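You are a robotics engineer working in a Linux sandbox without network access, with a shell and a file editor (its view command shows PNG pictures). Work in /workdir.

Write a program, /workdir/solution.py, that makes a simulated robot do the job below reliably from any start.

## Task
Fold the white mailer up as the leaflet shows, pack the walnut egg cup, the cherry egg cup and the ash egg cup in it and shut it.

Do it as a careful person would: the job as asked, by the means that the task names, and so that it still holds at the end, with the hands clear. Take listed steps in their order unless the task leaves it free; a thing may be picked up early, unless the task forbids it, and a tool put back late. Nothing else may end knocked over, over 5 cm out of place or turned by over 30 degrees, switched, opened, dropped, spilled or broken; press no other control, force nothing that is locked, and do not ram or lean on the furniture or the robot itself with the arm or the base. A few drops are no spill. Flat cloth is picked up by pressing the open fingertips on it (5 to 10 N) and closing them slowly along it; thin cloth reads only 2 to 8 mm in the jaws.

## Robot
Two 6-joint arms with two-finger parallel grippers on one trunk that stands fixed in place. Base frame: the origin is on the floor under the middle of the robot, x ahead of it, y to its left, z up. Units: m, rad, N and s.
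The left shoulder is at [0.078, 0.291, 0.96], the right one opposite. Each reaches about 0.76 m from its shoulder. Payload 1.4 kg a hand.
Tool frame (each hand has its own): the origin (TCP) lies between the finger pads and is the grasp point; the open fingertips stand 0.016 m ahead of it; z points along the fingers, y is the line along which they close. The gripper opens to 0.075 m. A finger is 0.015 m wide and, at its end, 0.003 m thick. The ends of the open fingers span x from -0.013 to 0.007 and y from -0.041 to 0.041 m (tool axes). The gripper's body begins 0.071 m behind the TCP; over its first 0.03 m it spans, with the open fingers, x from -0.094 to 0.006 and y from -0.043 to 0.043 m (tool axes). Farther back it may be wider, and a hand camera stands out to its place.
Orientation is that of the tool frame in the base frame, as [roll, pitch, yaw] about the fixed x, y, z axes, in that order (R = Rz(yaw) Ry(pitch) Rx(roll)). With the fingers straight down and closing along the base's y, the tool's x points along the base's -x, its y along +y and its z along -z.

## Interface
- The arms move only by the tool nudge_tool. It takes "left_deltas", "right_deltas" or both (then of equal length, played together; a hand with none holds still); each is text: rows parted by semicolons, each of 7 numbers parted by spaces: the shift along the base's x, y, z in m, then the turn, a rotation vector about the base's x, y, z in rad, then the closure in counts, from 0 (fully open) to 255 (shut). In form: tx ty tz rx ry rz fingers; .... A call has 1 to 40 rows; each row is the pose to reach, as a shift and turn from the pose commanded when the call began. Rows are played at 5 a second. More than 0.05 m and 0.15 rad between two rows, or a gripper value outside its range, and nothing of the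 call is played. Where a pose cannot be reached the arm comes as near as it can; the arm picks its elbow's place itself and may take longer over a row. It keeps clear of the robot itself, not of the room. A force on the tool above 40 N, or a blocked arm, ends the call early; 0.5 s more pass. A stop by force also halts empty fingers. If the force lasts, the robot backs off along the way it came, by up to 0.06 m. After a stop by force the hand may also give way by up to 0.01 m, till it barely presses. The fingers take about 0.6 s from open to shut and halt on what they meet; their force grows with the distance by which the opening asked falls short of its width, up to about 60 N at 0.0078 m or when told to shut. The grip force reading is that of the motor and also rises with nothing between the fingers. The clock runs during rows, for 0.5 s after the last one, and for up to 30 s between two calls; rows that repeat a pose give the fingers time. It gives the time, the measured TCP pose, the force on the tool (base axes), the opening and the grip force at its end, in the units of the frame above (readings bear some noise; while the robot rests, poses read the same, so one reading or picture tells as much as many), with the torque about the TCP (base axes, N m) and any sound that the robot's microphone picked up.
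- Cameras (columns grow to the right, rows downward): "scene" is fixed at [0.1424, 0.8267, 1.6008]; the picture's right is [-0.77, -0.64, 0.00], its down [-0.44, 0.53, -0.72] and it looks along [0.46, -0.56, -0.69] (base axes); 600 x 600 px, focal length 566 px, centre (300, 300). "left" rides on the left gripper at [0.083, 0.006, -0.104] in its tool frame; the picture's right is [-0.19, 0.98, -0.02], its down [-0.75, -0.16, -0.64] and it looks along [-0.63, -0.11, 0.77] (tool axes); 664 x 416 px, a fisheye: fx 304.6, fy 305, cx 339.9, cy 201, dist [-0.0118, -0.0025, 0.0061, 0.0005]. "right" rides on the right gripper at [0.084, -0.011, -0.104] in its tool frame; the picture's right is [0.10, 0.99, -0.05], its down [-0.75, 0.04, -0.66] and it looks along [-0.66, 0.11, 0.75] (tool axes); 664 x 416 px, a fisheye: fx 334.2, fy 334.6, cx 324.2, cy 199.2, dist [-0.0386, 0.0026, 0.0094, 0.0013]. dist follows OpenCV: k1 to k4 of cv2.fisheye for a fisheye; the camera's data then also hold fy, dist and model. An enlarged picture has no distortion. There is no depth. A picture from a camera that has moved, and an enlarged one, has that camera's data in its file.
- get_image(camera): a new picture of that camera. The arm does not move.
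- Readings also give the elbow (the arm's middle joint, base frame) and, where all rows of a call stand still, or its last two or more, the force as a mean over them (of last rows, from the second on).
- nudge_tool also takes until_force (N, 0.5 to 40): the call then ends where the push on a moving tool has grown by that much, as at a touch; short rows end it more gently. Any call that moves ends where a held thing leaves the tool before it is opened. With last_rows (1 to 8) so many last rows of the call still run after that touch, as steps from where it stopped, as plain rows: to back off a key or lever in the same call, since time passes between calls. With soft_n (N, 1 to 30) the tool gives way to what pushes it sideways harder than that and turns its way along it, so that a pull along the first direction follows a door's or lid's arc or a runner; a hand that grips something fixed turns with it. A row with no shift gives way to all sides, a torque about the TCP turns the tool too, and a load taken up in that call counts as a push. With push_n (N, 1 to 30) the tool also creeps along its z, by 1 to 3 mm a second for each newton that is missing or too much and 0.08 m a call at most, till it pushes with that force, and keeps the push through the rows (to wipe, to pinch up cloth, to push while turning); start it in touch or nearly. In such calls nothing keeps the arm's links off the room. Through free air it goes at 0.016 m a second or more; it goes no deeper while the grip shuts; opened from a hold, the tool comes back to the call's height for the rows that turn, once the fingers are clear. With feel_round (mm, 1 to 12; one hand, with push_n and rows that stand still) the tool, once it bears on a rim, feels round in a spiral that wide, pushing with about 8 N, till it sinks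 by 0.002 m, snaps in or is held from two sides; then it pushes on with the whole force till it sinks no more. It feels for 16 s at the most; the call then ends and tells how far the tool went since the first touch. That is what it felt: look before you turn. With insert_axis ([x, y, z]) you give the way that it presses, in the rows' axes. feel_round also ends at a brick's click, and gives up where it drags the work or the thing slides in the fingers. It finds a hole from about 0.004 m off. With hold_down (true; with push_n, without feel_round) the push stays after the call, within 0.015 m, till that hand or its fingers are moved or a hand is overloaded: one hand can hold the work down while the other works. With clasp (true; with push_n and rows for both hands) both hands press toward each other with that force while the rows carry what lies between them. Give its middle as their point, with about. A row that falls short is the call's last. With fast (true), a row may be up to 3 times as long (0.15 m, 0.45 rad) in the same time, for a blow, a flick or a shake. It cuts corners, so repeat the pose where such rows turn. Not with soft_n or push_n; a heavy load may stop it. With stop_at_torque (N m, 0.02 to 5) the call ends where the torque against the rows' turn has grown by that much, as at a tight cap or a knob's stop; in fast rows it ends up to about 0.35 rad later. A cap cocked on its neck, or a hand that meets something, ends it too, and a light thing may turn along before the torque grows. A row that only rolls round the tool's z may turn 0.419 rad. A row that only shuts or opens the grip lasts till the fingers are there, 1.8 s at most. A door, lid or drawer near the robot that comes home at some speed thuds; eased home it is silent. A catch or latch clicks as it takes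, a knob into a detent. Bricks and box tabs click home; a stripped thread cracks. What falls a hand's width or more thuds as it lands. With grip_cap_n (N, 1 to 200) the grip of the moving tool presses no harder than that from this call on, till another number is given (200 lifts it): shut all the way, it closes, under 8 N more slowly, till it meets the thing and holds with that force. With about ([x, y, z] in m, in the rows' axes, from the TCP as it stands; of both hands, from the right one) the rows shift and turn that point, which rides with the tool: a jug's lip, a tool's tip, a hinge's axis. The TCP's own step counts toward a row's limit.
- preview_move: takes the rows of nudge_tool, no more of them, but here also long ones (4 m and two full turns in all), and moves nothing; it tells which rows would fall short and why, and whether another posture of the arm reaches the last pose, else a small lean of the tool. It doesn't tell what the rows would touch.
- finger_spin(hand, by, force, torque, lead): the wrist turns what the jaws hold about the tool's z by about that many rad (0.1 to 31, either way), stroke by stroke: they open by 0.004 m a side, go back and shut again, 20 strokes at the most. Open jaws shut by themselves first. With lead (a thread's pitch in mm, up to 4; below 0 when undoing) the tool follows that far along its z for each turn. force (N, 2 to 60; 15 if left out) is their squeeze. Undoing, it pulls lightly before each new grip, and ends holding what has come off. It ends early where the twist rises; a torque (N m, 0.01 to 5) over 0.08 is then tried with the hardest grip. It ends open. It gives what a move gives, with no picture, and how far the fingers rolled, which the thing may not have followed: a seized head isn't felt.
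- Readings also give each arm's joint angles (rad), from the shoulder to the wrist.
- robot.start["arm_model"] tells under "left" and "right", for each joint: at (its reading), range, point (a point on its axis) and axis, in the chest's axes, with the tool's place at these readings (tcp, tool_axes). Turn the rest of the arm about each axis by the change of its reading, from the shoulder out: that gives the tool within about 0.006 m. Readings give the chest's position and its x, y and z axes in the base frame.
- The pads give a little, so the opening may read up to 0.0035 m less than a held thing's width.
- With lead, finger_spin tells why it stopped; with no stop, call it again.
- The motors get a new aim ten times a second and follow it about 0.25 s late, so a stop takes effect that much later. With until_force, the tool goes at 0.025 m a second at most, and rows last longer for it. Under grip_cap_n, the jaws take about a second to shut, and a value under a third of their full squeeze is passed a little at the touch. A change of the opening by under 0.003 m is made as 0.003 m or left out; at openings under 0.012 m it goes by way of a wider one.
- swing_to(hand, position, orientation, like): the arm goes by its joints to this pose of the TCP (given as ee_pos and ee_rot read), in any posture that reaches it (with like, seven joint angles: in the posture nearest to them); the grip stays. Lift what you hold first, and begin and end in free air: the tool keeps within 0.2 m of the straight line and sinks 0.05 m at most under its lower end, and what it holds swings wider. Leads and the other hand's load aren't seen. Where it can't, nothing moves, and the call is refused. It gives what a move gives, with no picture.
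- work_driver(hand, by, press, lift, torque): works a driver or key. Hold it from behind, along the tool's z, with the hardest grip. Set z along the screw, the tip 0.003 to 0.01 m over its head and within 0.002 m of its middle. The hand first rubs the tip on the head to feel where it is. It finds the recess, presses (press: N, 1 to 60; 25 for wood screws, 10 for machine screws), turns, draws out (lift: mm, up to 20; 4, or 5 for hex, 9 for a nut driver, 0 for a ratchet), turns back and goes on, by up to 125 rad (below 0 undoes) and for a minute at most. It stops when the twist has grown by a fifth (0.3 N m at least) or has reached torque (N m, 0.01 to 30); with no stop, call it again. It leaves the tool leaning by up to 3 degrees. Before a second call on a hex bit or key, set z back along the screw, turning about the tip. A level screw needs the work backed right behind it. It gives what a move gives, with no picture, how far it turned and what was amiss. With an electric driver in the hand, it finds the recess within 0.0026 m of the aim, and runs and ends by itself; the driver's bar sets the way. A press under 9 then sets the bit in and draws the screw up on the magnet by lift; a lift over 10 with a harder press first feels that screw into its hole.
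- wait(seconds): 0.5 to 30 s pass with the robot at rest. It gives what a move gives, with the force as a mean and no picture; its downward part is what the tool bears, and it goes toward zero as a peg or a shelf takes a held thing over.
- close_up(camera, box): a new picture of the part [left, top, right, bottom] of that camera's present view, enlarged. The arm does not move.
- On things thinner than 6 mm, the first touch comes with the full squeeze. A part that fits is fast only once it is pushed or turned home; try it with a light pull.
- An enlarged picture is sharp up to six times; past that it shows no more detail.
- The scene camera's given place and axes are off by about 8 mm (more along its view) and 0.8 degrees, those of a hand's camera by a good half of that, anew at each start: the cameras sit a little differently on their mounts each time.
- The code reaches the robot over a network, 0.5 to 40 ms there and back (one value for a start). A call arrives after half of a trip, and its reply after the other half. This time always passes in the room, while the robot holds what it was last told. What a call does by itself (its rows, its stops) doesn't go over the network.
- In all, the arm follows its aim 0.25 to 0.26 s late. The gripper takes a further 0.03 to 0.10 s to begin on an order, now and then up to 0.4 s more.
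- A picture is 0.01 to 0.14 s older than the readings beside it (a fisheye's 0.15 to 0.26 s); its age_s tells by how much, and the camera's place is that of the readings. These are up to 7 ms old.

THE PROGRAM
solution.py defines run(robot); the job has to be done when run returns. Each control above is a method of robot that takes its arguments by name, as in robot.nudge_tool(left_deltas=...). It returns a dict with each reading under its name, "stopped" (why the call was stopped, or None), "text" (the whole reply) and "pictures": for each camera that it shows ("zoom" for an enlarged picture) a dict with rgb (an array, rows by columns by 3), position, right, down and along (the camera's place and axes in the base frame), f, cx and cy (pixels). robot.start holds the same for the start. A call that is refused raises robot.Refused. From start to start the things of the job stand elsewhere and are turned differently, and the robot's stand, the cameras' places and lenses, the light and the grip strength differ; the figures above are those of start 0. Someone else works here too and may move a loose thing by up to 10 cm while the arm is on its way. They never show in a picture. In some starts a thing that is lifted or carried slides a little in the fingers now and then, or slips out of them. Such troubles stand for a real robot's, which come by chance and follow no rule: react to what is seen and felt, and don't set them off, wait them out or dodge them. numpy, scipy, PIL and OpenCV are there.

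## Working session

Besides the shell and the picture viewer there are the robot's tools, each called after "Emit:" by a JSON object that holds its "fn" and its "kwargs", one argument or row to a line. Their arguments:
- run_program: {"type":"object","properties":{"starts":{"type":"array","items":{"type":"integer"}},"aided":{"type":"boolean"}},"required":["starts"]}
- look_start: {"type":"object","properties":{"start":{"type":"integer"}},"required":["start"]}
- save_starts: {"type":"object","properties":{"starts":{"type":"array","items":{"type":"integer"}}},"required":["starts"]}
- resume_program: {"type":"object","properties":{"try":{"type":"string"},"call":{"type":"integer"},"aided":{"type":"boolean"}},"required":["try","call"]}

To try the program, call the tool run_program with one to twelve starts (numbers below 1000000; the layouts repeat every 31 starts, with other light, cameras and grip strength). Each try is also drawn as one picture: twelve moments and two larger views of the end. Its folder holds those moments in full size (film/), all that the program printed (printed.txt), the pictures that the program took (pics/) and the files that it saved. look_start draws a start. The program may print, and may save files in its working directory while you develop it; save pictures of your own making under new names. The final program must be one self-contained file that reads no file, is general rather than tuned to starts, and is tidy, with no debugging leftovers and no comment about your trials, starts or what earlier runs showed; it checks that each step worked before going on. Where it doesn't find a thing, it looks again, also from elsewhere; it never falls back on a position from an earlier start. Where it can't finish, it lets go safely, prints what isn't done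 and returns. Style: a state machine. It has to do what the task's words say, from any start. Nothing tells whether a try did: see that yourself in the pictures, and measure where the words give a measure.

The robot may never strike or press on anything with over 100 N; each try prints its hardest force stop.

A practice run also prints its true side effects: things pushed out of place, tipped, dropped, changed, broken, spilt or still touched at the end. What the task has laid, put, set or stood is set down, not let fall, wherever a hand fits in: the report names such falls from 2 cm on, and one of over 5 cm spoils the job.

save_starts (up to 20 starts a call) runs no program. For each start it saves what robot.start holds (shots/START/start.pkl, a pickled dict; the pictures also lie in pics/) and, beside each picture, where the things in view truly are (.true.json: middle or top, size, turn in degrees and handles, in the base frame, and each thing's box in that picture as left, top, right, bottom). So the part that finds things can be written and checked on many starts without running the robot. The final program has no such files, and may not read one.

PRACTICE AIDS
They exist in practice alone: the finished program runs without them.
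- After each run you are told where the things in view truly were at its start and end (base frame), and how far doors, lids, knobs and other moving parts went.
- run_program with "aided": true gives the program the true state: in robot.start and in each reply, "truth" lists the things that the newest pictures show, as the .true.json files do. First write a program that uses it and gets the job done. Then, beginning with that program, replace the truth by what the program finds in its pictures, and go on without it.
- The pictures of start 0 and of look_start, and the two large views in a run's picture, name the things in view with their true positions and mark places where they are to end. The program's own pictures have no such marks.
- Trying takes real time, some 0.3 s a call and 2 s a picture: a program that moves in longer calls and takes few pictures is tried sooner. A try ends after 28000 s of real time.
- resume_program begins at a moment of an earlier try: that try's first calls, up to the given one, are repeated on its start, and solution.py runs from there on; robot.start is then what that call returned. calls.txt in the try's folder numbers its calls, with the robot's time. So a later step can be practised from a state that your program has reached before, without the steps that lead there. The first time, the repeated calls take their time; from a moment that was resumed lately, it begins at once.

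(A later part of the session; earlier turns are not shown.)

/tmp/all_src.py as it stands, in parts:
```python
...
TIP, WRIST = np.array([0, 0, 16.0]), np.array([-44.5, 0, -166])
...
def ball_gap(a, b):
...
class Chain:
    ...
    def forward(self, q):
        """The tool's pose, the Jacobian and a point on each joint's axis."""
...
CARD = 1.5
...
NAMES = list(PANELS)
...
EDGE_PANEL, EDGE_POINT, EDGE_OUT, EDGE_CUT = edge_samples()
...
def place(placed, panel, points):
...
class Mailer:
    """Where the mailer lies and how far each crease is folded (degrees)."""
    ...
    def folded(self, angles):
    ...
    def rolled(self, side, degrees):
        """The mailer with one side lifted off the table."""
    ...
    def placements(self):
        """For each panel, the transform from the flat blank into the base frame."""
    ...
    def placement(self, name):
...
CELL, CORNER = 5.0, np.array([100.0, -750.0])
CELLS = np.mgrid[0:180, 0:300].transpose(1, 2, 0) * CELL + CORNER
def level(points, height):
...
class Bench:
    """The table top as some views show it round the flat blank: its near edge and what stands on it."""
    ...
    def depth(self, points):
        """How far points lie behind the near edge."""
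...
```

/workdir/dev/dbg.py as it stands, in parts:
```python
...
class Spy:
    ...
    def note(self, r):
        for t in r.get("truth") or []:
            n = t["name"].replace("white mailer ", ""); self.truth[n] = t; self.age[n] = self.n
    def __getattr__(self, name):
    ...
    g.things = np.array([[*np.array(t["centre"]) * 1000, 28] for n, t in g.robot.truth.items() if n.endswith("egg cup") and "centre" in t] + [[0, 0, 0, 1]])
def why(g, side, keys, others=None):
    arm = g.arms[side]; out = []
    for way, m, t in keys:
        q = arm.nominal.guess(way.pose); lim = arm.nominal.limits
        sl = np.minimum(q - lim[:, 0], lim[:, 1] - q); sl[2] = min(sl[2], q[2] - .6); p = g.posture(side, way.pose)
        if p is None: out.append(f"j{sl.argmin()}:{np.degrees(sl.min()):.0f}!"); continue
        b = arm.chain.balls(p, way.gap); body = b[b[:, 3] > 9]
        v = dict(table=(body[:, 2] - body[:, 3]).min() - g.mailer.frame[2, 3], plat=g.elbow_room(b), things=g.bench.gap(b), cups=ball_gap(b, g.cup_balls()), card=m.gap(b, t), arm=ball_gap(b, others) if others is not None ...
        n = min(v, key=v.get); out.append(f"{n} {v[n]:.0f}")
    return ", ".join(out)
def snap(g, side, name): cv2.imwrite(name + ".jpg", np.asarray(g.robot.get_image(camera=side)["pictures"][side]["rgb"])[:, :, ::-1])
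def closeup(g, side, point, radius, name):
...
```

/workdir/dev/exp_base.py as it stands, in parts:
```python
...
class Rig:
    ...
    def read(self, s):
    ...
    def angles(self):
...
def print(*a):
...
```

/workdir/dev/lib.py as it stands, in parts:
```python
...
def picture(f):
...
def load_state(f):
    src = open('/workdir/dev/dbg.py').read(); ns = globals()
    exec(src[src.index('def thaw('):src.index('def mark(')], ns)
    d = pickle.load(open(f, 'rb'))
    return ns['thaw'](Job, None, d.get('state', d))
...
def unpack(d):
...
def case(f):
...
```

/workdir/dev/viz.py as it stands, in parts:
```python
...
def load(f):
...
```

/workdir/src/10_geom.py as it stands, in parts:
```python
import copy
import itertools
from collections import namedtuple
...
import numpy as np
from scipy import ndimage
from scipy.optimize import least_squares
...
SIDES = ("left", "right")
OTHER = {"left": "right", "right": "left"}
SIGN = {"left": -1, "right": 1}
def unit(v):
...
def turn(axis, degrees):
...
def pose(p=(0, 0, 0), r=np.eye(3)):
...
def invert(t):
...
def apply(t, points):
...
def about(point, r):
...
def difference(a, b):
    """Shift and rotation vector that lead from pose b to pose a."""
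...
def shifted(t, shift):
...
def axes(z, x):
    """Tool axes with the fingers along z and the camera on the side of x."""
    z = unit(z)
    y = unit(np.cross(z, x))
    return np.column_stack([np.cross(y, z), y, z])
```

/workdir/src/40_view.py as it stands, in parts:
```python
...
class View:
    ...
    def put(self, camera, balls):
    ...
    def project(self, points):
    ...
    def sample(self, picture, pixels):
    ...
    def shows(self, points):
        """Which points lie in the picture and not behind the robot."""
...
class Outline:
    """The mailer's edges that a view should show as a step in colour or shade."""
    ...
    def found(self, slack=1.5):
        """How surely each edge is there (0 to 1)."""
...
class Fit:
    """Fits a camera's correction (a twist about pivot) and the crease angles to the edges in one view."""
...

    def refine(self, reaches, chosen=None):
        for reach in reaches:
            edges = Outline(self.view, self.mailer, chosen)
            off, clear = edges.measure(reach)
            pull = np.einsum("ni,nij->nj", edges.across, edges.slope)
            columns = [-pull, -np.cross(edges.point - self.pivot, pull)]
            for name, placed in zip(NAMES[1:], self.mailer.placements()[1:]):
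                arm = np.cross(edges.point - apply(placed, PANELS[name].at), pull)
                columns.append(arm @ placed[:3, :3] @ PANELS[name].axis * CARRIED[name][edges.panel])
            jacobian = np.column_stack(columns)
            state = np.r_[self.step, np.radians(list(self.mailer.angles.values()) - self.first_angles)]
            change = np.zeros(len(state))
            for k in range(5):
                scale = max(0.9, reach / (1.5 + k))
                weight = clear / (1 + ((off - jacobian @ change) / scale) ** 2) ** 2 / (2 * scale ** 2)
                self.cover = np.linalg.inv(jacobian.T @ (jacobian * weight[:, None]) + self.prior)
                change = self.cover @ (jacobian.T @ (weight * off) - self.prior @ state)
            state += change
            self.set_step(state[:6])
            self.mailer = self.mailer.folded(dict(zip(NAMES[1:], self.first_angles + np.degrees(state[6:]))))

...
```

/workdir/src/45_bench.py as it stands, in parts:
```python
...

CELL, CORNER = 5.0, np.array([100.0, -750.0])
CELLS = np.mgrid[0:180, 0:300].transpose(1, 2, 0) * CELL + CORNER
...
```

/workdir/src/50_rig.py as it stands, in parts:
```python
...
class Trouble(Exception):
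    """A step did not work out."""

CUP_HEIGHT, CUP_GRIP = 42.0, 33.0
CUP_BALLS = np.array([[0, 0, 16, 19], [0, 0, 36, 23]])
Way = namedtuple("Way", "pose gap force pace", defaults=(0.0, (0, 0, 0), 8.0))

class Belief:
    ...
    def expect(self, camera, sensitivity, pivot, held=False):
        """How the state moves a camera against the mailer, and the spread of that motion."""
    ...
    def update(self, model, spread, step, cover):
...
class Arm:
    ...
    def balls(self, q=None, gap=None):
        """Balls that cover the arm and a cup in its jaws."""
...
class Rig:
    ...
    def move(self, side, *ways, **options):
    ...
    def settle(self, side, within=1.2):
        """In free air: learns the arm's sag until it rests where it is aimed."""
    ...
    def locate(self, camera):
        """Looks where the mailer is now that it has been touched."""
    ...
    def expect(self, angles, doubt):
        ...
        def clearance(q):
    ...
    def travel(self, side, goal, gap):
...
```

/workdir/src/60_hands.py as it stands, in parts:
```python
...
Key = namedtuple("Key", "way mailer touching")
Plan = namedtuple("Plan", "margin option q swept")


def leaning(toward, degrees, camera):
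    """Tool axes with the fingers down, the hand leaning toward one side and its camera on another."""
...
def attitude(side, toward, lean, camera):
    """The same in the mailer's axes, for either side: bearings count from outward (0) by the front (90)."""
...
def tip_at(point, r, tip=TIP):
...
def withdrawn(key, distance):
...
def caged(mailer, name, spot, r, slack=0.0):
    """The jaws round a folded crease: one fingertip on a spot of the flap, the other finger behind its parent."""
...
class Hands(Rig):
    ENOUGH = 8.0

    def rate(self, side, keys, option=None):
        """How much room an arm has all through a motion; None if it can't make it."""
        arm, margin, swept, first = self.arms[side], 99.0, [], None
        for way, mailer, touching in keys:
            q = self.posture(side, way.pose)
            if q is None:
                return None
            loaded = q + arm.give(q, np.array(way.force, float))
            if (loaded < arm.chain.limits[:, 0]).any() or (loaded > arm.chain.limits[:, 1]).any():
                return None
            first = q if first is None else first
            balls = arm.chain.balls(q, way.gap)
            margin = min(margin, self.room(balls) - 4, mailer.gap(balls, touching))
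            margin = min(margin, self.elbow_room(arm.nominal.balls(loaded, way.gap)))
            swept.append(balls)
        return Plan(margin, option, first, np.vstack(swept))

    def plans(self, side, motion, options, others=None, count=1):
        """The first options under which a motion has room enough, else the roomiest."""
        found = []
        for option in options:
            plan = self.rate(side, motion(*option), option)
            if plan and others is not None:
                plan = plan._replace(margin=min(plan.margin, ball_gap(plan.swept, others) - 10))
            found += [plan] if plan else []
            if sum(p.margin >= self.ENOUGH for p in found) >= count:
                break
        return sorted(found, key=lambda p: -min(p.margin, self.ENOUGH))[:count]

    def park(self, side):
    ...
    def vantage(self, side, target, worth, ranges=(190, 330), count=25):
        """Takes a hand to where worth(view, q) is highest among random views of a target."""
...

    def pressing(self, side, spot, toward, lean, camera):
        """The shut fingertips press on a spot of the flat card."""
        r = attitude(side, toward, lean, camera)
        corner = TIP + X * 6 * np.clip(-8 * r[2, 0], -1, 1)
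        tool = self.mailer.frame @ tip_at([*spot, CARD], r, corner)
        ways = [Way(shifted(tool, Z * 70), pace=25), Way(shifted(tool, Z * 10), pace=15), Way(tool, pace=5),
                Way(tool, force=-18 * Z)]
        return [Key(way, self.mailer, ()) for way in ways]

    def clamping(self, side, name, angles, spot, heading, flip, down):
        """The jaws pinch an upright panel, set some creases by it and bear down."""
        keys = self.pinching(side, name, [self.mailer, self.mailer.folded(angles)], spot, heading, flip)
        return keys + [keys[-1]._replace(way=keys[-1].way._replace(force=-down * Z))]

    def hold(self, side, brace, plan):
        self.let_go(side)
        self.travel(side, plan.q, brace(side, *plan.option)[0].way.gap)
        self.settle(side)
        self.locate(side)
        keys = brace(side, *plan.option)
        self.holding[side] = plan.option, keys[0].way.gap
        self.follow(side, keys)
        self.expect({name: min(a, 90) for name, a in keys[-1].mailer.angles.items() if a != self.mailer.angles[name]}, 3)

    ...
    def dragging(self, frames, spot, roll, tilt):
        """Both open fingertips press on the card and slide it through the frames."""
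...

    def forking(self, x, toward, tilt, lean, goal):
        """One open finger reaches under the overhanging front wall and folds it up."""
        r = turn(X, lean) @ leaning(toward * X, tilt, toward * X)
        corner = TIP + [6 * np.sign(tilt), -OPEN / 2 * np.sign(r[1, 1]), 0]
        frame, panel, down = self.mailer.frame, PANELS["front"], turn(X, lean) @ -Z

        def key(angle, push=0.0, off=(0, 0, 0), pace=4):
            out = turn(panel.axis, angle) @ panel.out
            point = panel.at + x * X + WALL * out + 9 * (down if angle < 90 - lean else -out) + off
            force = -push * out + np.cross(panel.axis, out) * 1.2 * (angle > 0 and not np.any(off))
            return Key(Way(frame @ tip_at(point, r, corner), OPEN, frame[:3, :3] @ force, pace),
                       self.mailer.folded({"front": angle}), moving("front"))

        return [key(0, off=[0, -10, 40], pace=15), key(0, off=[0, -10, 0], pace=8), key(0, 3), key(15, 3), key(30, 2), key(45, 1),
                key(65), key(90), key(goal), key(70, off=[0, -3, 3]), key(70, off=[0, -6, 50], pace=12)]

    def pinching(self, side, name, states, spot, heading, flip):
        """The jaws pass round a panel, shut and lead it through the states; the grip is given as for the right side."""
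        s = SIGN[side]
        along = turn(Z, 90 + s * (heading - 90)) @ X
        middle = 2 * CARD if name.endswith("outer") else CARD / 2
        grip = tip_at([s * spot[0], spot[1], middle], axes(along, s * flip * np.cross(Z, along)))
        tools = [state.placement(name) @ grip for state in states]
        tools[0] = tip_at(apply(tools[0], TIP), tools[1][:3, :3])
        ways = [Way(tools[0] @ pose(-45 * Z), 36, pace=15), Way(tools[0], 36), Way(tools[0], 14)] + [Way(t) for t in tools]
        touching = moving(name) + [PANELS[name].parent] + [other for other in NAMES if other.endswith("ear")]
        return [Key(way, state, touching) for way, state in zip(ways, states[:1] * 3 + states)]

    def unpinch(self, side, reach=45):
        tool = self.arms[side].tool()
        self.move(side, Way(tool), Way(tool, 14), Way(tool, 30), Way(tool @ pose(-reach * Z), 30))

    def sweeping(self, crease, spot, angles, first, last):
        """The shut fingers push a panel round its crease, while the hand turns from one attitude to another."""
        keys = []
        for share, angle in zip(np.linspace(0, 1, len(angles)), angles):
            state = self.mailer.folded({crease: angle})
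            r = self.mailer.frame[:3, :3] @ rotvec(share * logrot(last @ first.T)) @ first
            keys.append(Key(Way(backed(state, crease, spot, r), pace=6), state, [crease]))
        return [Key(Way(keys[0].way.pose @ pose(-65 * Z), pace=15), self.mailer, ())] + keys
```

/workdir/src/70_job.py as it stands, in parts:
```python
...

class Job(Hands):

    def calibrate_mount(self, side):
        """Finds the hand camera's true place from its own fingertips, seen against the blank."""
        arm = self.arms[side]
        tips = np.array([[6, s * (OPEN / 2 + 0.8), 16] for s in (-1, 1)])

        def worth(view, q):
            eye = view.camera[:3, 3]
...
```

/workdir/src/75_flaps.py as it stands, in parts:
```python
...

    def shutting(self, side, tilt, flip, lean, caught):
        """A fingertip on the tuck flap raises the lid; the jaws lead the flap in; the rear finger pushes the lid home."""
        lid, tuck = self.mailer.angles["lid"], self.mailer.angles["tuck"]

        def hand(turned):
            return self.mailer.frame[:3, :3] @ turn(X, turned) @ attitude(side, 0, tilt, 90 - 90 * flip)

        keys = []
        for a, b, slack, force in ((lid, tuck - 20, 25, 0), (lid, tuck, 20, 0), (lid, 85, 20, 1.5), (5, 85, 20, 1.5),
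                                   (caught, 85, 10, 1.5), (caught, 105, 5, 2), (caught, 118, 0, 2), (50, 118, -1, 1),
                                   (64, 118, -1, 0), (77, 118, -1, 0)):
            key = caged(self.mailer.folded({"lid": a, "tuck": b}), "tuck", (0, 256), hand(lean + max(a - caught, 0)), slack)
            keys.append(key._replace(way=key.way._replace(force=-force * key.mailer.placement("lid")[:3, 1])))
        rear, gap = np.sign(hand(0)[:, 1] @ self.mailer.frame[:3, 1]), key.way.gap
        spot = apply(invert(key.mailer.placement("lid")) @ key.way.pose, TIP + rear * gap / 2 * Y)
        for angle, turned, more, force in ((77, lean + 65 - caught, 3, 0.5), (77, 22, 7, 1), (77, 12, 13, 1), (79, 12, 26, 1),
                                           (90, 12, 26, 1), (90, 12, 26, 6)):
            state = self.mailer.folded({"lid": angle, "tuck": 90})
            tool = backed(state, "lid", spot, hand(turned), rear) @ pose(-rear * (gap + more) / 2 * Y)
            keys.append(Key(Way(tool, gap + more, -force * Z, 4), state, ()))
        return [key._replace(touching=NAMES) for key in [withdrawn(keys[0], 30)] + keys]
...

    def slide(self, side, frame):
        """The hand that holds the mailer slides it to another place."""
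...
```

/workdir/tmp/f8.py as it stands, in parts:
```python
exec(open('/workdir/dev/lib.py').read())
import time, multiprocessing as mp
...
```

```bash
cd /workdir && mkdir -p tmp/old6 && cp src/*.py tmp/old6/ && rm src/75_flaps.py && python3 - <<'E'
s=open('tmp/old6/60_hands.py').read(); fl=open('tmp/old6/75_flaps.py').read()
def part(t,a,b): return t[t.index(a):t.index(b) if b else None]
head=s[:s.index("    def pressing(")]
head=head.replace('''Plan = namedtuple("Plan", "margin option q swept")
''','''Plan = namedtuple("Plan", "margin option q swept")
Task = namedtuple("Task", "side motion options brace holds roll during", defaults=(None, (), 0, slice(None)))
Team = namedtuple("Team", "margin work held")
''')
head=head.replace('''    ENOUGH = 8.0
''','''    """Plans motions for one or both hands, holds the mailer and moves it about."""
    ENOUGH, TIGHT = 8.0, -3.0
''').replace("Plan(margin, option, first, np.vstack(swept))","Plan(margin, option, first, np.array(swept))")
head=head.replace('''            swept.append(balls)
''','''            swept.append(balls)
            if margin < self.TIGHT:
                return None
''')
head=head.replace("ball_gap(plan.swept, others) - 10","ball_gap(np.vstack(plan.swept), others) - 10")
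hands=head+'''    def inspect(self, side, names=()):
        """Looks at the mailer from where its place and some creases show best."""
        arm = self.arms[side]

        def worth(view, q):
            pivot = arm.chain.forward(q)[0][:3, 3]
            fit = Fit(view, self.mailer, pivot, np.diag([25] * 3 + [0.0004] * 3), self.doubt)
            edges = Outline(view, self.mailer)
            jacobian = fit.jacobian(edges) * np.where(edges.free, 0.6, 0.3)[:, None]
            doubt = np.degrees(np.sqrt(np.diag(np.linalg.inv(jacobian.T @ jacobian + fit.prior))[5:]))
            return (min(edges.free.sum(), 300) / 100 - sum(np.log(0.6 + doubt[NAMES.index(name)]) for name in names)
                    - 0.15 * np.linalg.norm(q - arm.q))

        for attempt in range(4):
            self.doubt.update({name: max(self.doubt[name], 4) for name in names})
            self.vantage(side, apply(self.mailer.frame, [0, 20, 40]), worth, (250, 370))
            fit = self.locate(side)
            if fit and (attempt or fit.found.mean() > 0.74 and all(self.doubt[name] < 2.5 for name in names)):
                return
            if not fit:
                self.locate("scene")
        raise Trouble("the mailer doesn't look as it should")

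    def follow(self, side, keys):
        if not self.move(side, *(key.way for key in keys)):
            raise Trouble(f"the {side} hand was stopped")

    def hold(self, side, brace, plan):
        self.let_go(side)
        self.travel(side, plan.q, brace(side, *plan.option)[0].way.gap)
        self.settle(side)
        self.locate(side)
        keys = brace(side, *plan.option)
        self.holding[side] = plan.option, keys[0].way.gap
        self.follow(side, keys)
        self.expect({name: min(a, 90) for name, a in keys[-1].mailer.angles.items() if a != self.mailer.angles[name]}, 3)

    def let_go(self, side):
        if side in self.holding:
            gap = self.holding.pop(side)[1]
            tool = self.arms[side].tool()
            self.move(side, Way(tool), Way(tool, gap / 2), Way(tool, gap), Way(tool @ pose(-15 * Z), gap),
                      Way(tool @ pose(-48 * Z), gap, pace=15))

    def rolling(self, side, tool, degrees):
        """Where a holding hand goes to lift the other hand's side of the mailer."""
        return Way(self.mailer.rolled(OTHER[side], degrees).frame @ invert(self.mailer.frame) @ tool)

    def arrange(self, task):
        """The roomiest plans for a task's working and holding hand."""
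        helper, best = OTHER[task.side], Team(-99, None, None)
        kept = self.holding.get(helper, [None])[0]
        for work in self.plans(task.side, task.motion, task.options, count=3 if task.brace else 1):
            if not task.brace:
                return Team(work.margin, work, None)
            states = [key.mailer for key in task.motion(*work.option)[task.during]]

            def holding(*option):
                keys = task.brace(helper, *option)
                way, mailer, touching = keys[-1]
                mine = {name: a for name, a in mailer.angles.items() if a != self.mailer.angles[name]}
                keys += [Key(self.rolling(helper, way.pose, task.roll), mailer.rolled(task.side, task.roll), touching)]
                return keys + [Key(way, mailer.folded(state.angles | mine), touching) for state in states[::-2]]

            holds = sorted(task.holds, key=lambda option: option != kept)
            for held in self.plans(helper, holding, holds, np.vstack(work.swept[task.during])):
                if min(work.margin, held.margin) > best.margin:
                    best = Team(min(work.margin, held.margin), work, held)
            if best.margin >= min(self.ENOUGH, work.margin):
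                break
        return best

    def prepare(self, task):
        """Has the holding hand take hold and the working hand go to its start; gives the motion's keys."""
        side, helper = task.side, OTHER[task.side]
        margin, work, held = self.arrange(task)
        if margin < self.TIGHT:
            raise Trouble("the arms have no room")
        self.let_go(side)
        if not held:
            if helper in self.holding or ball_gap(self.arms[helper].balls(), np.vstack(work.swept)) < 40:
                self.park(helper)
        elif self.holding.get(helper, [None])[0] != held.option:
            if ball_gap(self.arms[side].balls(), np.vstack(held.swept)) < 40:
                self.park(side)
            self.hold(helper, task.brace, held)
        self.travel(side, work.q, task.motion(*work.option)[0].way.gap)
        self.settle(side)
        self.locate(side)
        return task.motion(*work.option)

    def leeway(self, mailer, shifts=np.zeros(3)):
        """How far a mailer stays from the things on the table and from tipping over its edge."""
        points = place(mailer.placements(), EDGE_PANEL[::4], EDGE_POINT[::4]) + shifts[..., None, :]
        free = self.bench.clearance(points)
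        for foot in self.cups:
            free = np.minimum(free, np.linalg.norm((points - foot)[..., :2], axis=-1) - 30)
        return np.minimum(free.min(-1), self.bench.depth(points.mean(-2)) - 50)

    def best_place(self, frames, tasks):
        """The first of the frames in which all tasks have room, else the roomiest; and its margin."""
        mailer, best = self.mailer, (self.TIGHT, None)
        for frame in frames:
            self.mailer, margin = Mailer(frame, mailer.angles), 99
            if frame is mailer.frame or self.leeway(self.mailer) > 12:
                for task in tasks:
                    margin = min(margin, self.arrange(task).margin) if margin > best[0] else margin
                best = (margin, frame) if margin > best[0] else best
                if best[0] > (1.5 if frame is mailer.frame else 4):
                    break
        self.mailer = mailer
        return best

    def path(self, goal):
        """Frames in which the mailer passes the things on the table on its way to a goal."""
        start, frames, aside = self.mailer.frame, [], np.zeros(3)
        middle = apply(invert(start), place(self.mailer.placements(), EDGE_PANEL, EDGE_POINT).mean(0))
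        shift, angle = apply(goal, middle) - apply(start, middle), np.degrees(difference(goal, start)[5])
        count = int(np.ceil(max(abs(angle) / 6, np.linalg.norm(shift) / 15, 1)))
        shifts = level(np.mgrid[-160:161:8, -160:161:8].reshape(2, -1).T, 0)
        ends = [self.leeway(Mailer(frame, self.mailer.angles)) for frame in (start, goal)]
        for k in range(1, count):
            frame = shifted(about(apply(start, middle), turn(Z, angle * k / count)) @ start, shift * k / count)
            need = min(20, ends[0] + 5 * k, ends[1] + 5 * (count - k))
            lack = np.maximum(need - self.leeway(Mailer(frame, self.mailer.angles), shifts), 0)
            aside = shifts[np.argmin(8 * lack + np.linalg.norm(shifts - aside * (1 - 1 / (count - k + 1)), axis=1))]
            frames.append(shifted(frame, aside))
        return frames + [goal]


'''
open('src/60_hands.py','w').write(hands)
moves='''class Moves(Hands):
    """The motions that fold the mailer, each as a list of keys."""

'''+part(s,"    def pressing(","    def clamping(").replace("[*spot, CARD]","[SIGN[side] * spot[0], spot[1], CARD]")+'''    def dragging(self, side, spot, lean, frames):
        """The shut fingertips press on the flat card and slide it through the frames."""
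        home = (self.arms[side].chain.points[0] - apply(frames[0], [*spot, 0])) * [1, 1, 0]
        r = leaning(-SIGN[side] * Y, lean, home)
        tools = [tip_at(apply(frame, [*spot, CARD]), r, TIP + X * 6 * np.clip(-8 * r[2, 0], -1, 1)) for frame in frames]
        ways = [Way(shifted(tools[0], Z * 60), pace=25), Way(shifted(tools[0], Z * 8), pace=15), Way(tools[0], pace=4)]
        return [Key(way, self.mailer, ()) for way in ways + [Way(tool, force=-8 * Z) for tool in tools]]

'''+part(s,"    def pinching(","    def unpinch(")+part(s,"    def clamping(","    def hold(")+part(s,"    def forking(","    def pinching(")+part(s,"    def sweeping(",None).rstrip()+'''

    def swinging(self, side, heading, first, middle, last):
        """The jaws pinch a wing of the rolled blank and swing the back wall over by it."""
        name = side + " wing"
        states = [self.mailer.rolled(side, 12).folded({name: first})] * 2
        for back, lid in ((20, 0), (55, -12), (85, -22), (110, -32), (130, -42), (150, -52), (82, -15)):
            wing = np.interp(back, [20, 60, 105], [max(12, first), middle, last])
            states.append(self.mailer.folded({"back": back, "lid": lid, name: wing}))
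        keys = self.pinching(side, name, states, (95, 190), heading, 1)
        for k, key in enumerate(keys[6:-1], 6):
            force = key.mailer.placement("back")[:3, 2] * key.mailer.angles["back"] / 50
            keys[k] = key._replace(way=key.way._replace(force=force))
        return keys + [withdrawn(keys[-1], 48)]

    def wiping(self, side, tilt):
        """The fingers scoop up a side flap; one keeps the outer wall upright while the other rolls the inner wall in."""
        s, keys = SIGN[side], []
        names = [f"{side} {part}" for part in ("outer", "top", "inner", "front ear", "back ear")]
        for x, z, lean, gap, inward, down, outer, inner in (
                (235, 80, 55, 0, 0, 0, 0, 0), (222, 30, 55, 0, 0, 0, 0, 0), (183, 32, 55, 0, 0, 0, 20, 0),
                (174, 42, 55, 0, 0, 0, 28, 0), (158, 60, 45, 10, 0, 0, 45, 0), (128, 90, 30, 48, 0, 0, 68, 4),
                (88, 96, 30, 48, 0.5, 0, 85, 10), (60, 83, 30, 52, 1, 1, 90, 25), (48, 57, 30, 54, 0, 1.5, 90, 45),
                (59, 29, 15, 38, 0, 1.5, 90, 67), (68, 18, 0, 28, 0, 2, 90, 80), (70, 6, 0, 26, 0, 2, 90, 82)):
            r = turn(Y, s * lean) @ attitude(side, 90, tilt, 90)
            tool = self.mailer.frame @ tip_at([s * x, -5, z], r, TIP + [6, -gap / 2 * np.sign(r[0, 1]) * s, 0])
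            way = Way(tool, gap, self.mailer.frame[:3, :3] @ [-s * inward, 0, -down], 5)
            keys.append(Key(way, self.mailer.folded(dict(zip(names, (outer, inner, inner)))), names))
        return keys

    def twisting(self, side, name, path, spot, heading):
        """The jaws pinch a flap of the lid and lead it along a path of lid and flap angles."""
        states = [self.mailer.folded({"lid": lid, name: max(flap, min(self.mailer.angles[name], 60))}) for lid, flap in path]
        keys = self.pinching(side, name, [self.mailer] + states, spot, heading, 1)
        return keys + [withdrawn(keys[-1], 48)]

    def squeezing(self, side, goal, heading, lean, flip):
        """The jaws squeeze a wing toward the lid."""
        name, s = side + " wing", SIGN[side]
        along, now = turn(Z, 90 + s * (heading - 90)) @ X, self.mailer.angles[name]
        r = self.mailer.placement("lid")[:3, :3] @ turn(Y, s * lean) @ axes(along, s * flip * np.cross(Z, along))
        steps = [(now - 20, 22), (now, 18), (max(now, 90), 14), (125, 8), (goal, 0), (120, 8), (90, 20)]
        keys = [caged(self.mailer.folded({name: angle}), name, (s * 116, 185), r, slack) for angle, slack in steps]
        return [withdrawn(keys[0], 30)] + keys + [withdrawn(keys[-1], 50)]

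'''+part(fl,"    def shutting(","    def slide(")+"\n"
open('src/65_moves.py','w').write(moves)
p='src/40_view.py'; v=open(p).read()
a=v.index('            pull = np.einsum("ni,nij->nj"'); b=v.index("            state = np.r_[self.step")
body=v[a:b]; v=v[:a]+"            jacobian = self.jacobian(edges)\n"+v[b:]
body=''.join(l[4:]+'\n' for l in body.splitlines()).replace("jacobian = np.column_stack","return np.column_stack")
v=v.replace("    def refine(",'    def jacobian(self, edges):\n        """How far the correction and each crease move the edges across the picture."""\n'+body+"\n    def refine(")
open(p,'w').write(v)
E
cat > src/68_tasks.py <<'E'
class Tasks(Moves):
    """Each fold as a motion with its options, and the ways to hold the mailer meanwhile."""
    TRAY_HOLDS = [("front", {"front": 94}, (x, -95), heading, -1, 7) for x, heading in ((45, 135), (35, 145), (45, 125))]

    def presses(self, *spots):
        return [(spot, toward, lean, camera) for lean in (25, 38, 12) for spot in spots for toward in (30, 0, 65)
                for camera in (90, 45, 135)]

    def fork_task(self, side):
        s = SIGN[side]
        options = [(s * 50, s * toward, tilt * toward, 11, 112) for toward in (1, -1) for tilt in (15, 30)]
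        return Task(side, self.forking, options, self.pressing, self.presses((50, -15), (70, 10)))

    def front_task(self, side):
        def motion(lean, camera):
            r = turn(X, 12) @ attitude(side, 0, lean, camera)
            return self.sweeping("front", (SIGN[side] * 60, -100), np.linspace(self.mailer.angles["front"] - 15, 165, 9), r, r)

        options = [(lean, camera) for lean in (25, 35, 15) for camera in (0, 180)]
        return Task(side, motion, options, self.pressing, self.presses((50, 25), (70, 35)))

    def back_tasks(self, side, options=None):
        """While the wing is taken, the front wall is held; while the wall is swung, the flat card."""
        options = options or [(heading, *wing) for wing in ((15, 0, -15), (15, 20, 0), (30, 20, 15)) for heading in (195, 180, 210)]
        pinches = [("front", {}, (45, -80), heading, -1, 0) for heading in (110, 125, 140)]
        task = Task(side, functools.partial(self.swinging, side), options, self.clamping, pinches, 12, slice(6))
        return [task, task._replace(brace=self.pressing, holds=self.presses((130, -20)), roll=0, during=slice(5, None))]

    def ear_task(self, side, wall):
        name = f"{side} {wall} ear"

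        def motion(first, last):
            return self.sweeping(name, (SIGN[side] * 130, 72 if wall == "back" else -72),
                                 np.linspace(self.mailer.angles[name] - 20, 155, 7), attitude(side, *first), attitude(side, *last))

        options = {"front": [((toward, 30, camera), (20, 32, 80)) for camera in (10, 30) for toward in (40, 20, 0)],
                   "back": [((25, 52, 118), (75, 40, 95)), ((25, 52, 118), (55, 36, 95)), ((15, 42, 100), (40, 33, 95))]}
        holds = [("front", {"front": 76}, (45, -92), heading, -1, 4) for heading in (110, 125, 135)]
        return Task(side, motion, options[wall], self.clamping, holds)

    def wall_task(self, side, first):
        other = OTHER[side]
        holds = [(other + " outer", {}, (112, 0), heading, 1, 8) for heading in (160, 145, 175)]
        if first:
            ear = other + " back ear"
            holds = [(ear, {"back": 90, ear: 90}, (122, 93), heading, 1, 8) for heading in (235, 225, 245)]
        return Task(side, functools.partial(self.wiping, side), [(20,), (10,), (30,)], self.clamping, holds, 11)

    def wing_task(self, side):
        path = [(8, 0), (8, 30), (8, 60), (8, 90), (8, 115), (4, 62)]
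        return Task(side, functools.partial(self.twisting, side, side + " wing", path, (106, 188)), [(225,), (210,), (240,)],
                    self.clamping, self.TRAY_HOLDS)

    def squeeze_task(self, side, goal):
        options = [(heading, lean, flip) for lean in (10, 0, -10) for heading in (210, 225) for flip in (1, -1)]
        return Task(side, functools.partial(self.squeezing, side, goal), options, self.clamping, self.TRAY_HOLDS)

    def tuck_task(self, side):
        path = [(0, 20), (-25, 60), (-45, 95), (-60, 115), (-33, 62)]
        return Task(side, functools.partial(self.twisting, side, "tuck", path, (25, 252)), [(225,), (240,), (255,)],
                    self.clamping, self.TRAY_HOLDS)

    def shut_task(self, side):
        options = [(tilt, 1, lean, caught) for lean in (8, 0, 16) for caught in (38, 30) for tilt in (45, 30, 15)]
        return Task(side, functools.partial(self.shutting, side), options, self.clamping, self.TRAY_HOLDS, 0, slice(5))


E
sed -i 's/^import itertools/import functools\nimport itertools/' src/10_geom.py; sed -i 's/class Job(Hands)/class Job(Tasks)/' src/70_job.py
cat > tmp/g0.py <<'E'
exec(open('/workdir/dev/lib.py').read())
import multiprocessing as mp, time
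src=open('/workdir/dev/dbg.py').read(); exec(src[src.index('def why('):src.index('def snap(')])
class R: pass
S16=pickle.load(open('/workdir/tmp/scene16.pkl','rb'))
def layout(i):
    r=R(); r.start=pickle.load(open(f'/workdir/shots/{i}/start.pkl','rb')); g=Job(r); d,f=S16[i]; v=unpack(d)
    m=[t for t in json.load(open(f'/workdir/shots/{i}/pics/000_scene.true.json'))['things'] if t['name']=='white mailer'][0]
    F=pose(np.array(m['centre'])*1000,turn(Z,m['yaw'])); v.camera=F@invert(f)@v.camera; v.balls[:,3]+=10
    g.mailer=Mailer(F); g.belief.put(F); g.bench=Bench([v],F); g.caution=0
    b=g.bench; b.taken&=(CELLS[...,1]>F[1,3])|(b.depth(CELLS)>290); rows=b.taken&(CELLS[...,1]<F[1,3]-60)&(b.depth(CELLS)<400)
    y0=CELLS[rows][:,1].max(); b.taken|=(CELLS[...,1]<y0-40)&(CELLS[...,1]>y0-420)&(b.depth(CELLS)>np.percentile(b.depth(CELLS[rows]),4)); b.free=ndimage.distance_transform_edt(~b.taken)*CELL
    g.y0=y0; g.d0=np.percentile(b.depth(CELLS[rows]),2)
    return g
def at(g,depth,y,yaw): b=g.bench; return pose([b.point[0]+(depth-y*b.inward[1])/b.inward[0],y,b.height],turn(Z,yaw))
E
cat > tmp/g1.py <<'E'
exec(open('/workdir/tmp/g0.py').read())
def one(i):
    g=layout(i); t0=time.time(); ey=np.degrees(np.arctan2(g.bench.inward[1],g.bench.inward[0])); s=f'{i} edge {g.bench.point[0]:.0f},{ey:.0f} stand y{g.y0:.0f} d{g.d0:.0f} front:'
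    for y in range(0,330,50):
        g.mailer=Mailer(at(g,88,y,ey-90))
        if g.leeway(g.mailer)<10: continue
        s+=f' {y}'
        for side in SIDES:
            g.mailer=Mailer(g.mailer.frame); a=g.arrange(g.fork_task(side)).margin; g.mailer=g.mailer.folded({'front':55}); b=g.arrange(g.front_task(side)).margin
            s+=side[0]*int(a>2)+side[0].upper()*int(b>2)
    s+=' back:'
    for side in SIDES:
        ok=[]
        for d,y,yaw in itertools.product((75,110,145),range(-50,330,40),range(-135,-30,12)):
            g.mailer=Mailer(at(g,d,y,yaw),{'front':87})
            if g.leeway(g.mailer)<10: continue
            if all(g.arrange(t).margin>0 for t in g.back_tasks(side)): ok.append((d,y,yaw))
        s+=f' {side[0]}{len(ok)} {ok[::max(1,len(ok)//2)][:2]}'.replace(', ',',')
    return s+f' {time.time()-t0:.0f}s'
with mp.Pool(2) as p: print('\n'.join(p.map(one,range(16),1)))
E
export OMP_NUM_THREADS=1; time python3 tmp/g1.py
```

```text
0 edge 370,4 stand y45 d321 front: 150lLrR 200lLrR 250lLR 300l back: l9 [(75,30,-51),(75,110,-39)] r2 [(75,-50,-135),(75,-10,-135)] 14s
1 edge 330,0 stand y105 d324 front: 200lLrR 250lLrR back: l8 [(75,30,-51),(75,110,-39)] r2 [(75,-50,-135),(75,-10,-135)] 8s
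2 edge 340,-2 stand y90 d356 front: 200lLrR 250lLR 300lL back: l15 [(75,-50,-63),(75,70,-39)] r6 [(75,-50,-135),(75,-10,-123)] 17s
3 edge 324,8 stand y95 d322 front: 200lLrR 250lLrR back: l1 [(75,190,-39)] r3 [(75,-50,-135),(75,-10,-135)] 6s
4 edge 304,3 stand y15 d325 front: 100lLrR 150lLrR 200lLrR 250lLrR back: l26 [(75,-50,-51),(75,150,-39)] r2 [(75,-50,-135),(75,-10,-135)] 19s
5 edge 292,7 stand y120 d324 front: 200lLrR 250lrR 300lR back: l9 [(75,30,-39),(110,110,-51)] r3 [(75,-50,-135),(75,-10,-135)] 11s
6 edge 296,3 stand y110 d324 front: 200lLrR 250lLrR back: l5 [(75,30,-39),(110,70,-39)] r2 [(75,-50,-135),(75,-10,-135)] 8s
7 edge 290,4 stand y0 d323 front: 100lLrR 150lLrR back: l3 [(75,-10,-51),(75,30,-39)] r4 [(75,-50,-135),(75,30,-135)] 8s
8 edge 356,7 stand y155 d325 front: 250lLrR back: l2 [(75,70,-39),(75,150,-39)] r2 [(75,-50,-135),(75,-10,-135)] 5s
9 edge 326,-6 stand y-5 d322 front: 150lLrR 200lLrR 250lLR back: l17 [(75,-50,-51),(75,110,-39)] r0 [] 14s
10 edge 286,-4 stand y-15 d324 front: 100lLrR 150lLrR 200lLrR back: l24 [(75,-50,-51),(75,150,-51)] r0 [] 15s
11 edge 264,6 stand y105 d319 front: 200 250 back: l1 [(110,70,-39)] r1 [(75,-50,-135)] 7s
12 edge 348,-1 stand y80 d322 front: 200lLrR back: l6 [(75,-10,-51),(75,110,-51)] r0 [] 5s
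13 edge 276,-5 stand y-100 d323 front: 50lLrR 100lLrR back: l10 [(75,-50,-63),(75,70,-51)] r1 [(75,70,-123)] 9s
14 edge 286,-5 stand y-25 d328 front: 100lLrR 150lLrR 200lLrR back: l28 [(75,-50,-63),(75,150,-39)] r0 [] 17s
15 edge 356,-6 stand y15 d324 front: 150lLrR 200lLrR back: l11 [(75,-50,-51),(75,110,-51)] r0 [] 8s
real	1m29.445s
user	2m52.568s
sys	0m2.592s
```

```bash
cd /workdir && sed -i 's/def swinging(self, side, heading, first/def swinging(self, side, spot, heading, first/; s/states, (95, 190), heading, 1)/states, spot, heading, 1)/' src/65_moves.py && cat > tmp/g1.py <<'E'
exec(open('/workdir/tmp/g0.py').read())
from collections import Counter
OPT=[(sp,h,*w) for sp,h in (((95,190),195),((95,190),180),((92,175),185),((90,160),195)) for w in ((15,0,-15),(15,20,0),(30,20,15))]
def one(i):
    g=layout(i); s=f'{i} y0 {g.y0:.0f}'; side='right'; ok=[]; C=Counter()
    for d,y,yaw in itertools.product((35,55,75),range(50,380,40),range(-120,-79,10)):
        g.mailer=Mailer(at(g,d,y,yaw),{'front':87})
        if g.leeway(g.mailer)<10: continue
        r=[g.arrange(t) for t in g.back_tasks(side,OPT)]
        if all(x.margin>0 for x in r): ok.append((d,y,yaw)); C[OPT.index(r[0].work.option)]+=1
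    return s+f' {len(ok)} {sorted(ok,key=lambda o:-o[2]-o[0]/4)[:3]} {dict(C)}'.replace(', ',',')
with mp.Pool(2) as p: print('\n'.join(p.map(one,range(16),1)))
g=layout(1); g.mailer=Mailer(at(g,45,230,-100),{'front':87})
for o in OPT[::3]: print(why(g,'right',g.swinging('right',*o)))
g=layout(11); g.mailer=Mailer(at(g,88,230,-84)); t=g.fork_task('right'); print(g.mailer.frame[:3,3],why(g,'right',t.motion(*t.options[0])), '|', why(g,'left',g.pressing('left',*t.holds[0])))
E
export OMP_NUM_THREADS=1; time python3 tmp/g1.py
```

```text
0 y0 45 12 [(55,170,-100),(35,170,-100),(35,210,-100)] {0: 6,3: 3,9: 3}
1 y0 105 8 [(35,210,-100),(55,170,-110),(35,50,-110)] {0: 3,9: 4,3: 1}
2 y0 90 20 [(55,170,-100),(55,210,-100),(35,210,-100)] {0: 12,3: 3,9: 5}
3 y0 95 16 [(75,210,-100),(55,210,-100),(35,50,-100)] {0: 9,9: 5,3: 2}
4 y0 15 13 [(75,130,-110),(75,170,-110),(55,90,-110)] {0: 8,9: 5}
5 y0 120 16 [(35,50,-100),(35,90,-100),(35,130,-100)] {0: 11,9: 5}
6 y0 110 9 [(35,210,-100),(35,50,-110),(35,90,-110)] {0: 8,9: 1}
7 y0 0 15 [(35,210,-100),(75,130,-110),(75,170,-110)] {0: 12,9: 3}
8 y0 155 12 [(55,210,-100),(35,130,-100),(35,170,-100)] {0: 8,9: 3,3: 1}
9 y0 -5 3 [(35,170,-110),(35,50,-120),(35,90,-120)] {0: 2,9: 1}
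10 y0 -15 6 [(35,130,-110),(35,170,-110),(55,90,-120)] {0: 4,9: 2}
11 y0 105 6 [(35,170,-100),(55,170,-110),(35,50,-110)] {0: 5,9: 1}
12 y0 80 7 [(35,210,-100),(35,50,-110),(35,90,-110)] {0: 2,9: 4,3: 1}
13 y0 -100 9 [(35,130,-110),(35,170,-110),(75,50,-120)] {0: 5,9: 4}
14 y0 -25 8 [(35,50,-110),(35,90,-110),(35,130,-110)] {0: 4,9: 4}
15 y0 15 3 [(35,170,-110),(35,50,-120),(35,90,-120)] {0: 2,9: 1}
j2:-21!, j2:-21!, j2:-21!, j2:-21!, j2:-21!, things -1, card 28, card 28, card 28, card 28, card 28, card 28, plat 55
things 19, things 14, things 14, things 14, things 14, card 31, table 23, table 18, table 16, table 13, table 6, table 20, table 17
things 9, things 9, things 9, things 9, things 9, card 26, table 21, table 15, table 13, table 10, table 3, table 17, table 18
j2:-6!, j2:-21!, j2:-21!, j2:-21!, j2:-21!, card 16, card 16, card 16, card 16, card 16, table 14, card 16, table 36
[329. 230. 749.] plat -1, plat -1, plat 9, plat 11, plat 16, plat 24, plat 39, plat 44, plat 41, plat 41, plat 48 | plat 23, plat 14, plat 14, plat 14
real	2m48.551s
user	5m25.259s
sys	0m2.316s
```

```bash
cd /workdir && python3 - <<'E'
p='src/68_tasks.py'; s=open(p).read()
s=s.replace("def back_tasks(self, side, options=None):","def back_tasks(self, side):")
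a=s.index("        options = options or"); b=s.index("        pinches =")
s=s[:a]+'''        options = [(spot, heading, *wing) for wing in ((15, 0, -15), (15, 5, -8))
                   for spot, heading in (((95, 190), 195), ((95, 190), 180), ((90, 165), 195))]
'''+s[b:]
s=s.replace("tilt * toward, 11, 112) for toward in (1, -1)","tilt * toward, lean, 112) for lean in (11, 5) for toward in (1, -1)")
open(p,'w').write(s)
p='src/60_hands.py'; s=open(p).read()
s=s.replace('''            swept.append(balls)
''','''            if way.force[2] < -3:
                margin = min(margin, self.bench.depth(apply(way.pose, TIP)) - 3)
            swept.append(balls)
''')
open(p,'w').write(s)
E
cat > tmp/g2.py <<'E'
exec(open('/workdir/tmp/g0.py').read())
A0={'front':85,'back':77,'lid':-20}; EARS={f'{s} {w} ear':92 for s in SIDES for w in('front','back')}
def W(s): return {s+' outer':90,s+' top':93,s+' inner':87,'front':90,'back':90}
TR=A0|EARS|W('left')|W('right')|{'lid':-10}; WG={'left wing':93,'right wing':93,'lid':0}
def T(g): return [('Fl',A0,g.ear_task('left','front')),('Bl',A0,g.ear_task('left','back')),('Fr',A0,g.ear_task('right','front')),('Br',A0,g.ear_task('right','back')),
  ('1r',A0|EARS,g.wall_task('right',True)),('2l',A0|EARS|W('right'),g.wall_task('left',False)),('Wl',TR,g.wing_task('left')),('Ql',TR|{'left wing':60,'lid':4},g.squeeze_task('left',153)),
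  ('Wr',TR,g.wing_task('right')),('Qr',TR|{'right wing':60,'lid':4},g.squeeze_task('right',153)),('Tr',TR|WG,g.tuck_task('right')),('Tl',TR|WG,g.tuck_task('left')),('Sl',TR|WG|{'tuck':61,'lid':-30},g.shut_task('left')),('Sr',TR|WG|{'tuck':61,'lid':-30},g.shut_task('right'))]
def one(i):
    g=layout(i); s=''; x=max(g.bench.point[0]+75,min(g.bench.point[0]+100,385))
    for y in (-40,10,60,110):
        s+=f'{i} {x:.0f},{y}:'
        for n,a,t in T(g):
            g.mailer=Mailer(pose([x,y,g.bench.height],turn(Z,-90)),a); m=g.arrange(t).margin
            if m<4: s+=f' {n}{m:.0f}' if m>-50 else f' {n}'+('h' if g.arrange(t._replace(brace=None)).margin>-50 else 'x')
        s+='\n'
    return s
if __name__=='__main__':
  with mp.Pool(2) as p: print(''.join(p.map(one,(0,8,11,13,15),1)))
E
export OMP_NUM_THREADS=1; time python3 tmp/g2.py
```

```text
0 446,-40: Fl-0 Bl-0 Slx Sr4
0 446,10: Fl3 Bl3 Sl4 Sr4
0 446,60: Sl4 Srx
0 446,110: Sl4 Srx
8 430,-40: Flh Blh Sl4 Sr4
8 430,10: Fl1 Bl1 Sl4 Sr4
8 430,60: Sl4 Sr4
8 430,110: Blx Sl4 Srx
11 364,-40: Sl4 Sr4
11 364,10: Sl4 Sr4
11 364,60: Sl4 Sr4
11 364,110: Sl4 Sr4
13 376,-40: Sl4 Sr4
13 376,10: Sl4 Sr4
13 376,60: Sl4 Sr4
13 376,110: Sl4 Srx
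15 430,-40: Sl4 Sr4
15 430,10: Fr-1 Br-1 Sl4 Sr4
15 430,60: Fl4 Bl4 Frh Brh Sl4 Sr4
15 430,110: Fl-2 Bl-2 Frh Brh Wr1 Qr1 Tr1 Sl4 Srx

real	0m30.159s
user	0m47.789s
sys	0m1.279s
```

```bash
cd /workdir && cat >> src/45_bench.py <<'E'


def find_cups(views, bench, low, high):
    """Upright cups between two corners, found by their round rims: (clearness, foot), the clearest first."""
    cell = 1.25
    points = level(np.mgrid[low[0]:high[0]:cell, low[1]:high[1]:cell].transpose(1, 2, 0), bench.height + CUP_HEIGHT)
    offset = cell * (np.arange(-19, 20)[:, None] + 1j * np.arange(-19, 20))
    rings = [np.exp(-((abs(offset) - radius) / 2.2) ** 4) for radius in (17, 18.5, 20)]
    total, seen = np.zeros(points.shape[:2]), np.zeros(points.shape[:2])
    for view in views:
        coarse = points[::4, ::4]
        shown = view.shows(coarse) & (unit(view.camera[:3, 3] - coarse)[..., 2] > 0.45)
        shown = cv2.resize(shown.astype(np.float32), points.shape[1::-1])
        rgb = np.log(view.sample(view.soft, view.project(points)) + 15)
        dx, dy = (ndimage.gaussian_filter(rgb, (0.8, 0.8, 0), order) for order in ((1, 0, 0), (0, 1, 0)))
        grain = ((dx + 1j * dy) ** 2).sum(2)
        grain *= shown / (abs(grain) + 0.003)
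        scores = [signal.fftconvolve(grain, ring * np.exp(-2j * np.angle(offset)) / ring.sum(), "same").real for ring in rings]
        weight = np.clip(2 * cv2.blur(shown, (33, 33)) - 1, 0, 1)
        total += weight * ndimage.maximum_filter(np.max(scores, 0), 7 if len(views) > 1 else 1)
        seen += weight
    score = cv2.GaussianBlur(total / np.maximum(seen, 0.8), (0, 0), 1)
    score *= (bench.depth(points) > 0) & (bench.clearance(points) > 0)
    peaks = np.argwhere((score == ndimage.maximum_filter(score, 45)) & (score > 0.15))
    return sorted(((score[i, j], points[i, j] - CUP_HEIGHT * Z) for i, j in peaks), key=lambda cup: -cup[0])


E
sed -i 's/^from scipy import ndimage/from scipy import ndimage, signal/' src/10_geom.py
python3 - <<'E'
p='src/50_rig.py'; s=open(p).read()
t='''CUP_HEIGHT, CUP_GRIP = 42.0, 33.0
CUP_BALLS = np.array([[0, 0, 16, 19], [0, 0, 36, 23]])
'''
s=s.replace(t,''); open(p,'w').write(s)
p='src/45_bench.py'; s=open(p).read(); s=s.replace("CELL, CORNER =",t+"CELL, CORNER ="); open(p,'w').write(s)
E
cat > tmp/c1.py <<'E'
exec(open('/workdir/tmp/g0.py').read())
def rep(cs,T): return ' '.join(f"{s:.2f}"+(f"({min(np.linalg.norm(T-f[:2],axis=1)):.0f})" if min(np.linalg.norm(T-f[:2],axis=1))<20 else 'x') for s,f in cs[:5])
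if __name__=='__main__':
  for i in (4,5,6,10,11,14,15):
    g=layout(i); v=unpack(S16[i][0]); v.camera=g.mailer.frame@invert(S16[i][1])@v.camera; v.balls=v.balls-[0,0,0,14]
    T=np.array([t['centre'][:2] for f in glob.glob(f'shots/{i}/pics/*.true.json') for t in json.load(open(f))['things'] if t['name'].endswith('cup')])*1000
    print(i,rep(find_cups([v],g.bench,(230,-600),(700,500)),T))
  for c in ('390r','396r','403r','418r'):
    g,cam,v,true,box=case(f'runs/047_start13/v{c}.pkl'); print(c,rep(find_cups([v],g.bench,(230,-600),(700,500)),np.array([(390,-217),(310,-228),(436,-306)])))
E
time python3 tmp/c1.py
```

```text
4 0.51(3) 0.39(8) 0.33x 0.32x 0.32x
5 0.64(5) 0.60x 0.49x 0.35x 0.34x
6 0.75(2) 0.55x 0.52(6) 0.30x 0.29x
10 0.68(2) 0.63x 0.57(4) 0.56(1) 0.47x
11 0.62(3) 0.60(1) 0.59x 0.43x 0.34x
14 0.59x 0.59(5) 0.48x 0.47(8) 0.42(6)
15 0.70(5) 0.55x 0.41(7) 0.37x 0.35x
390r 0.81(3) 0.75(2) 0.43x 0.30x 0.26x
396r 0.45x 0.26x 0.23x 0.22x 0.21x
403r 0.82(3) 0.42x 0.24x 0.21x 0.20x
418r 0.82(2) 0.23x 0.21x 0.18x 0.17x
real	0m3.373s
user	0m2.879s
sys	0m0.641s
```

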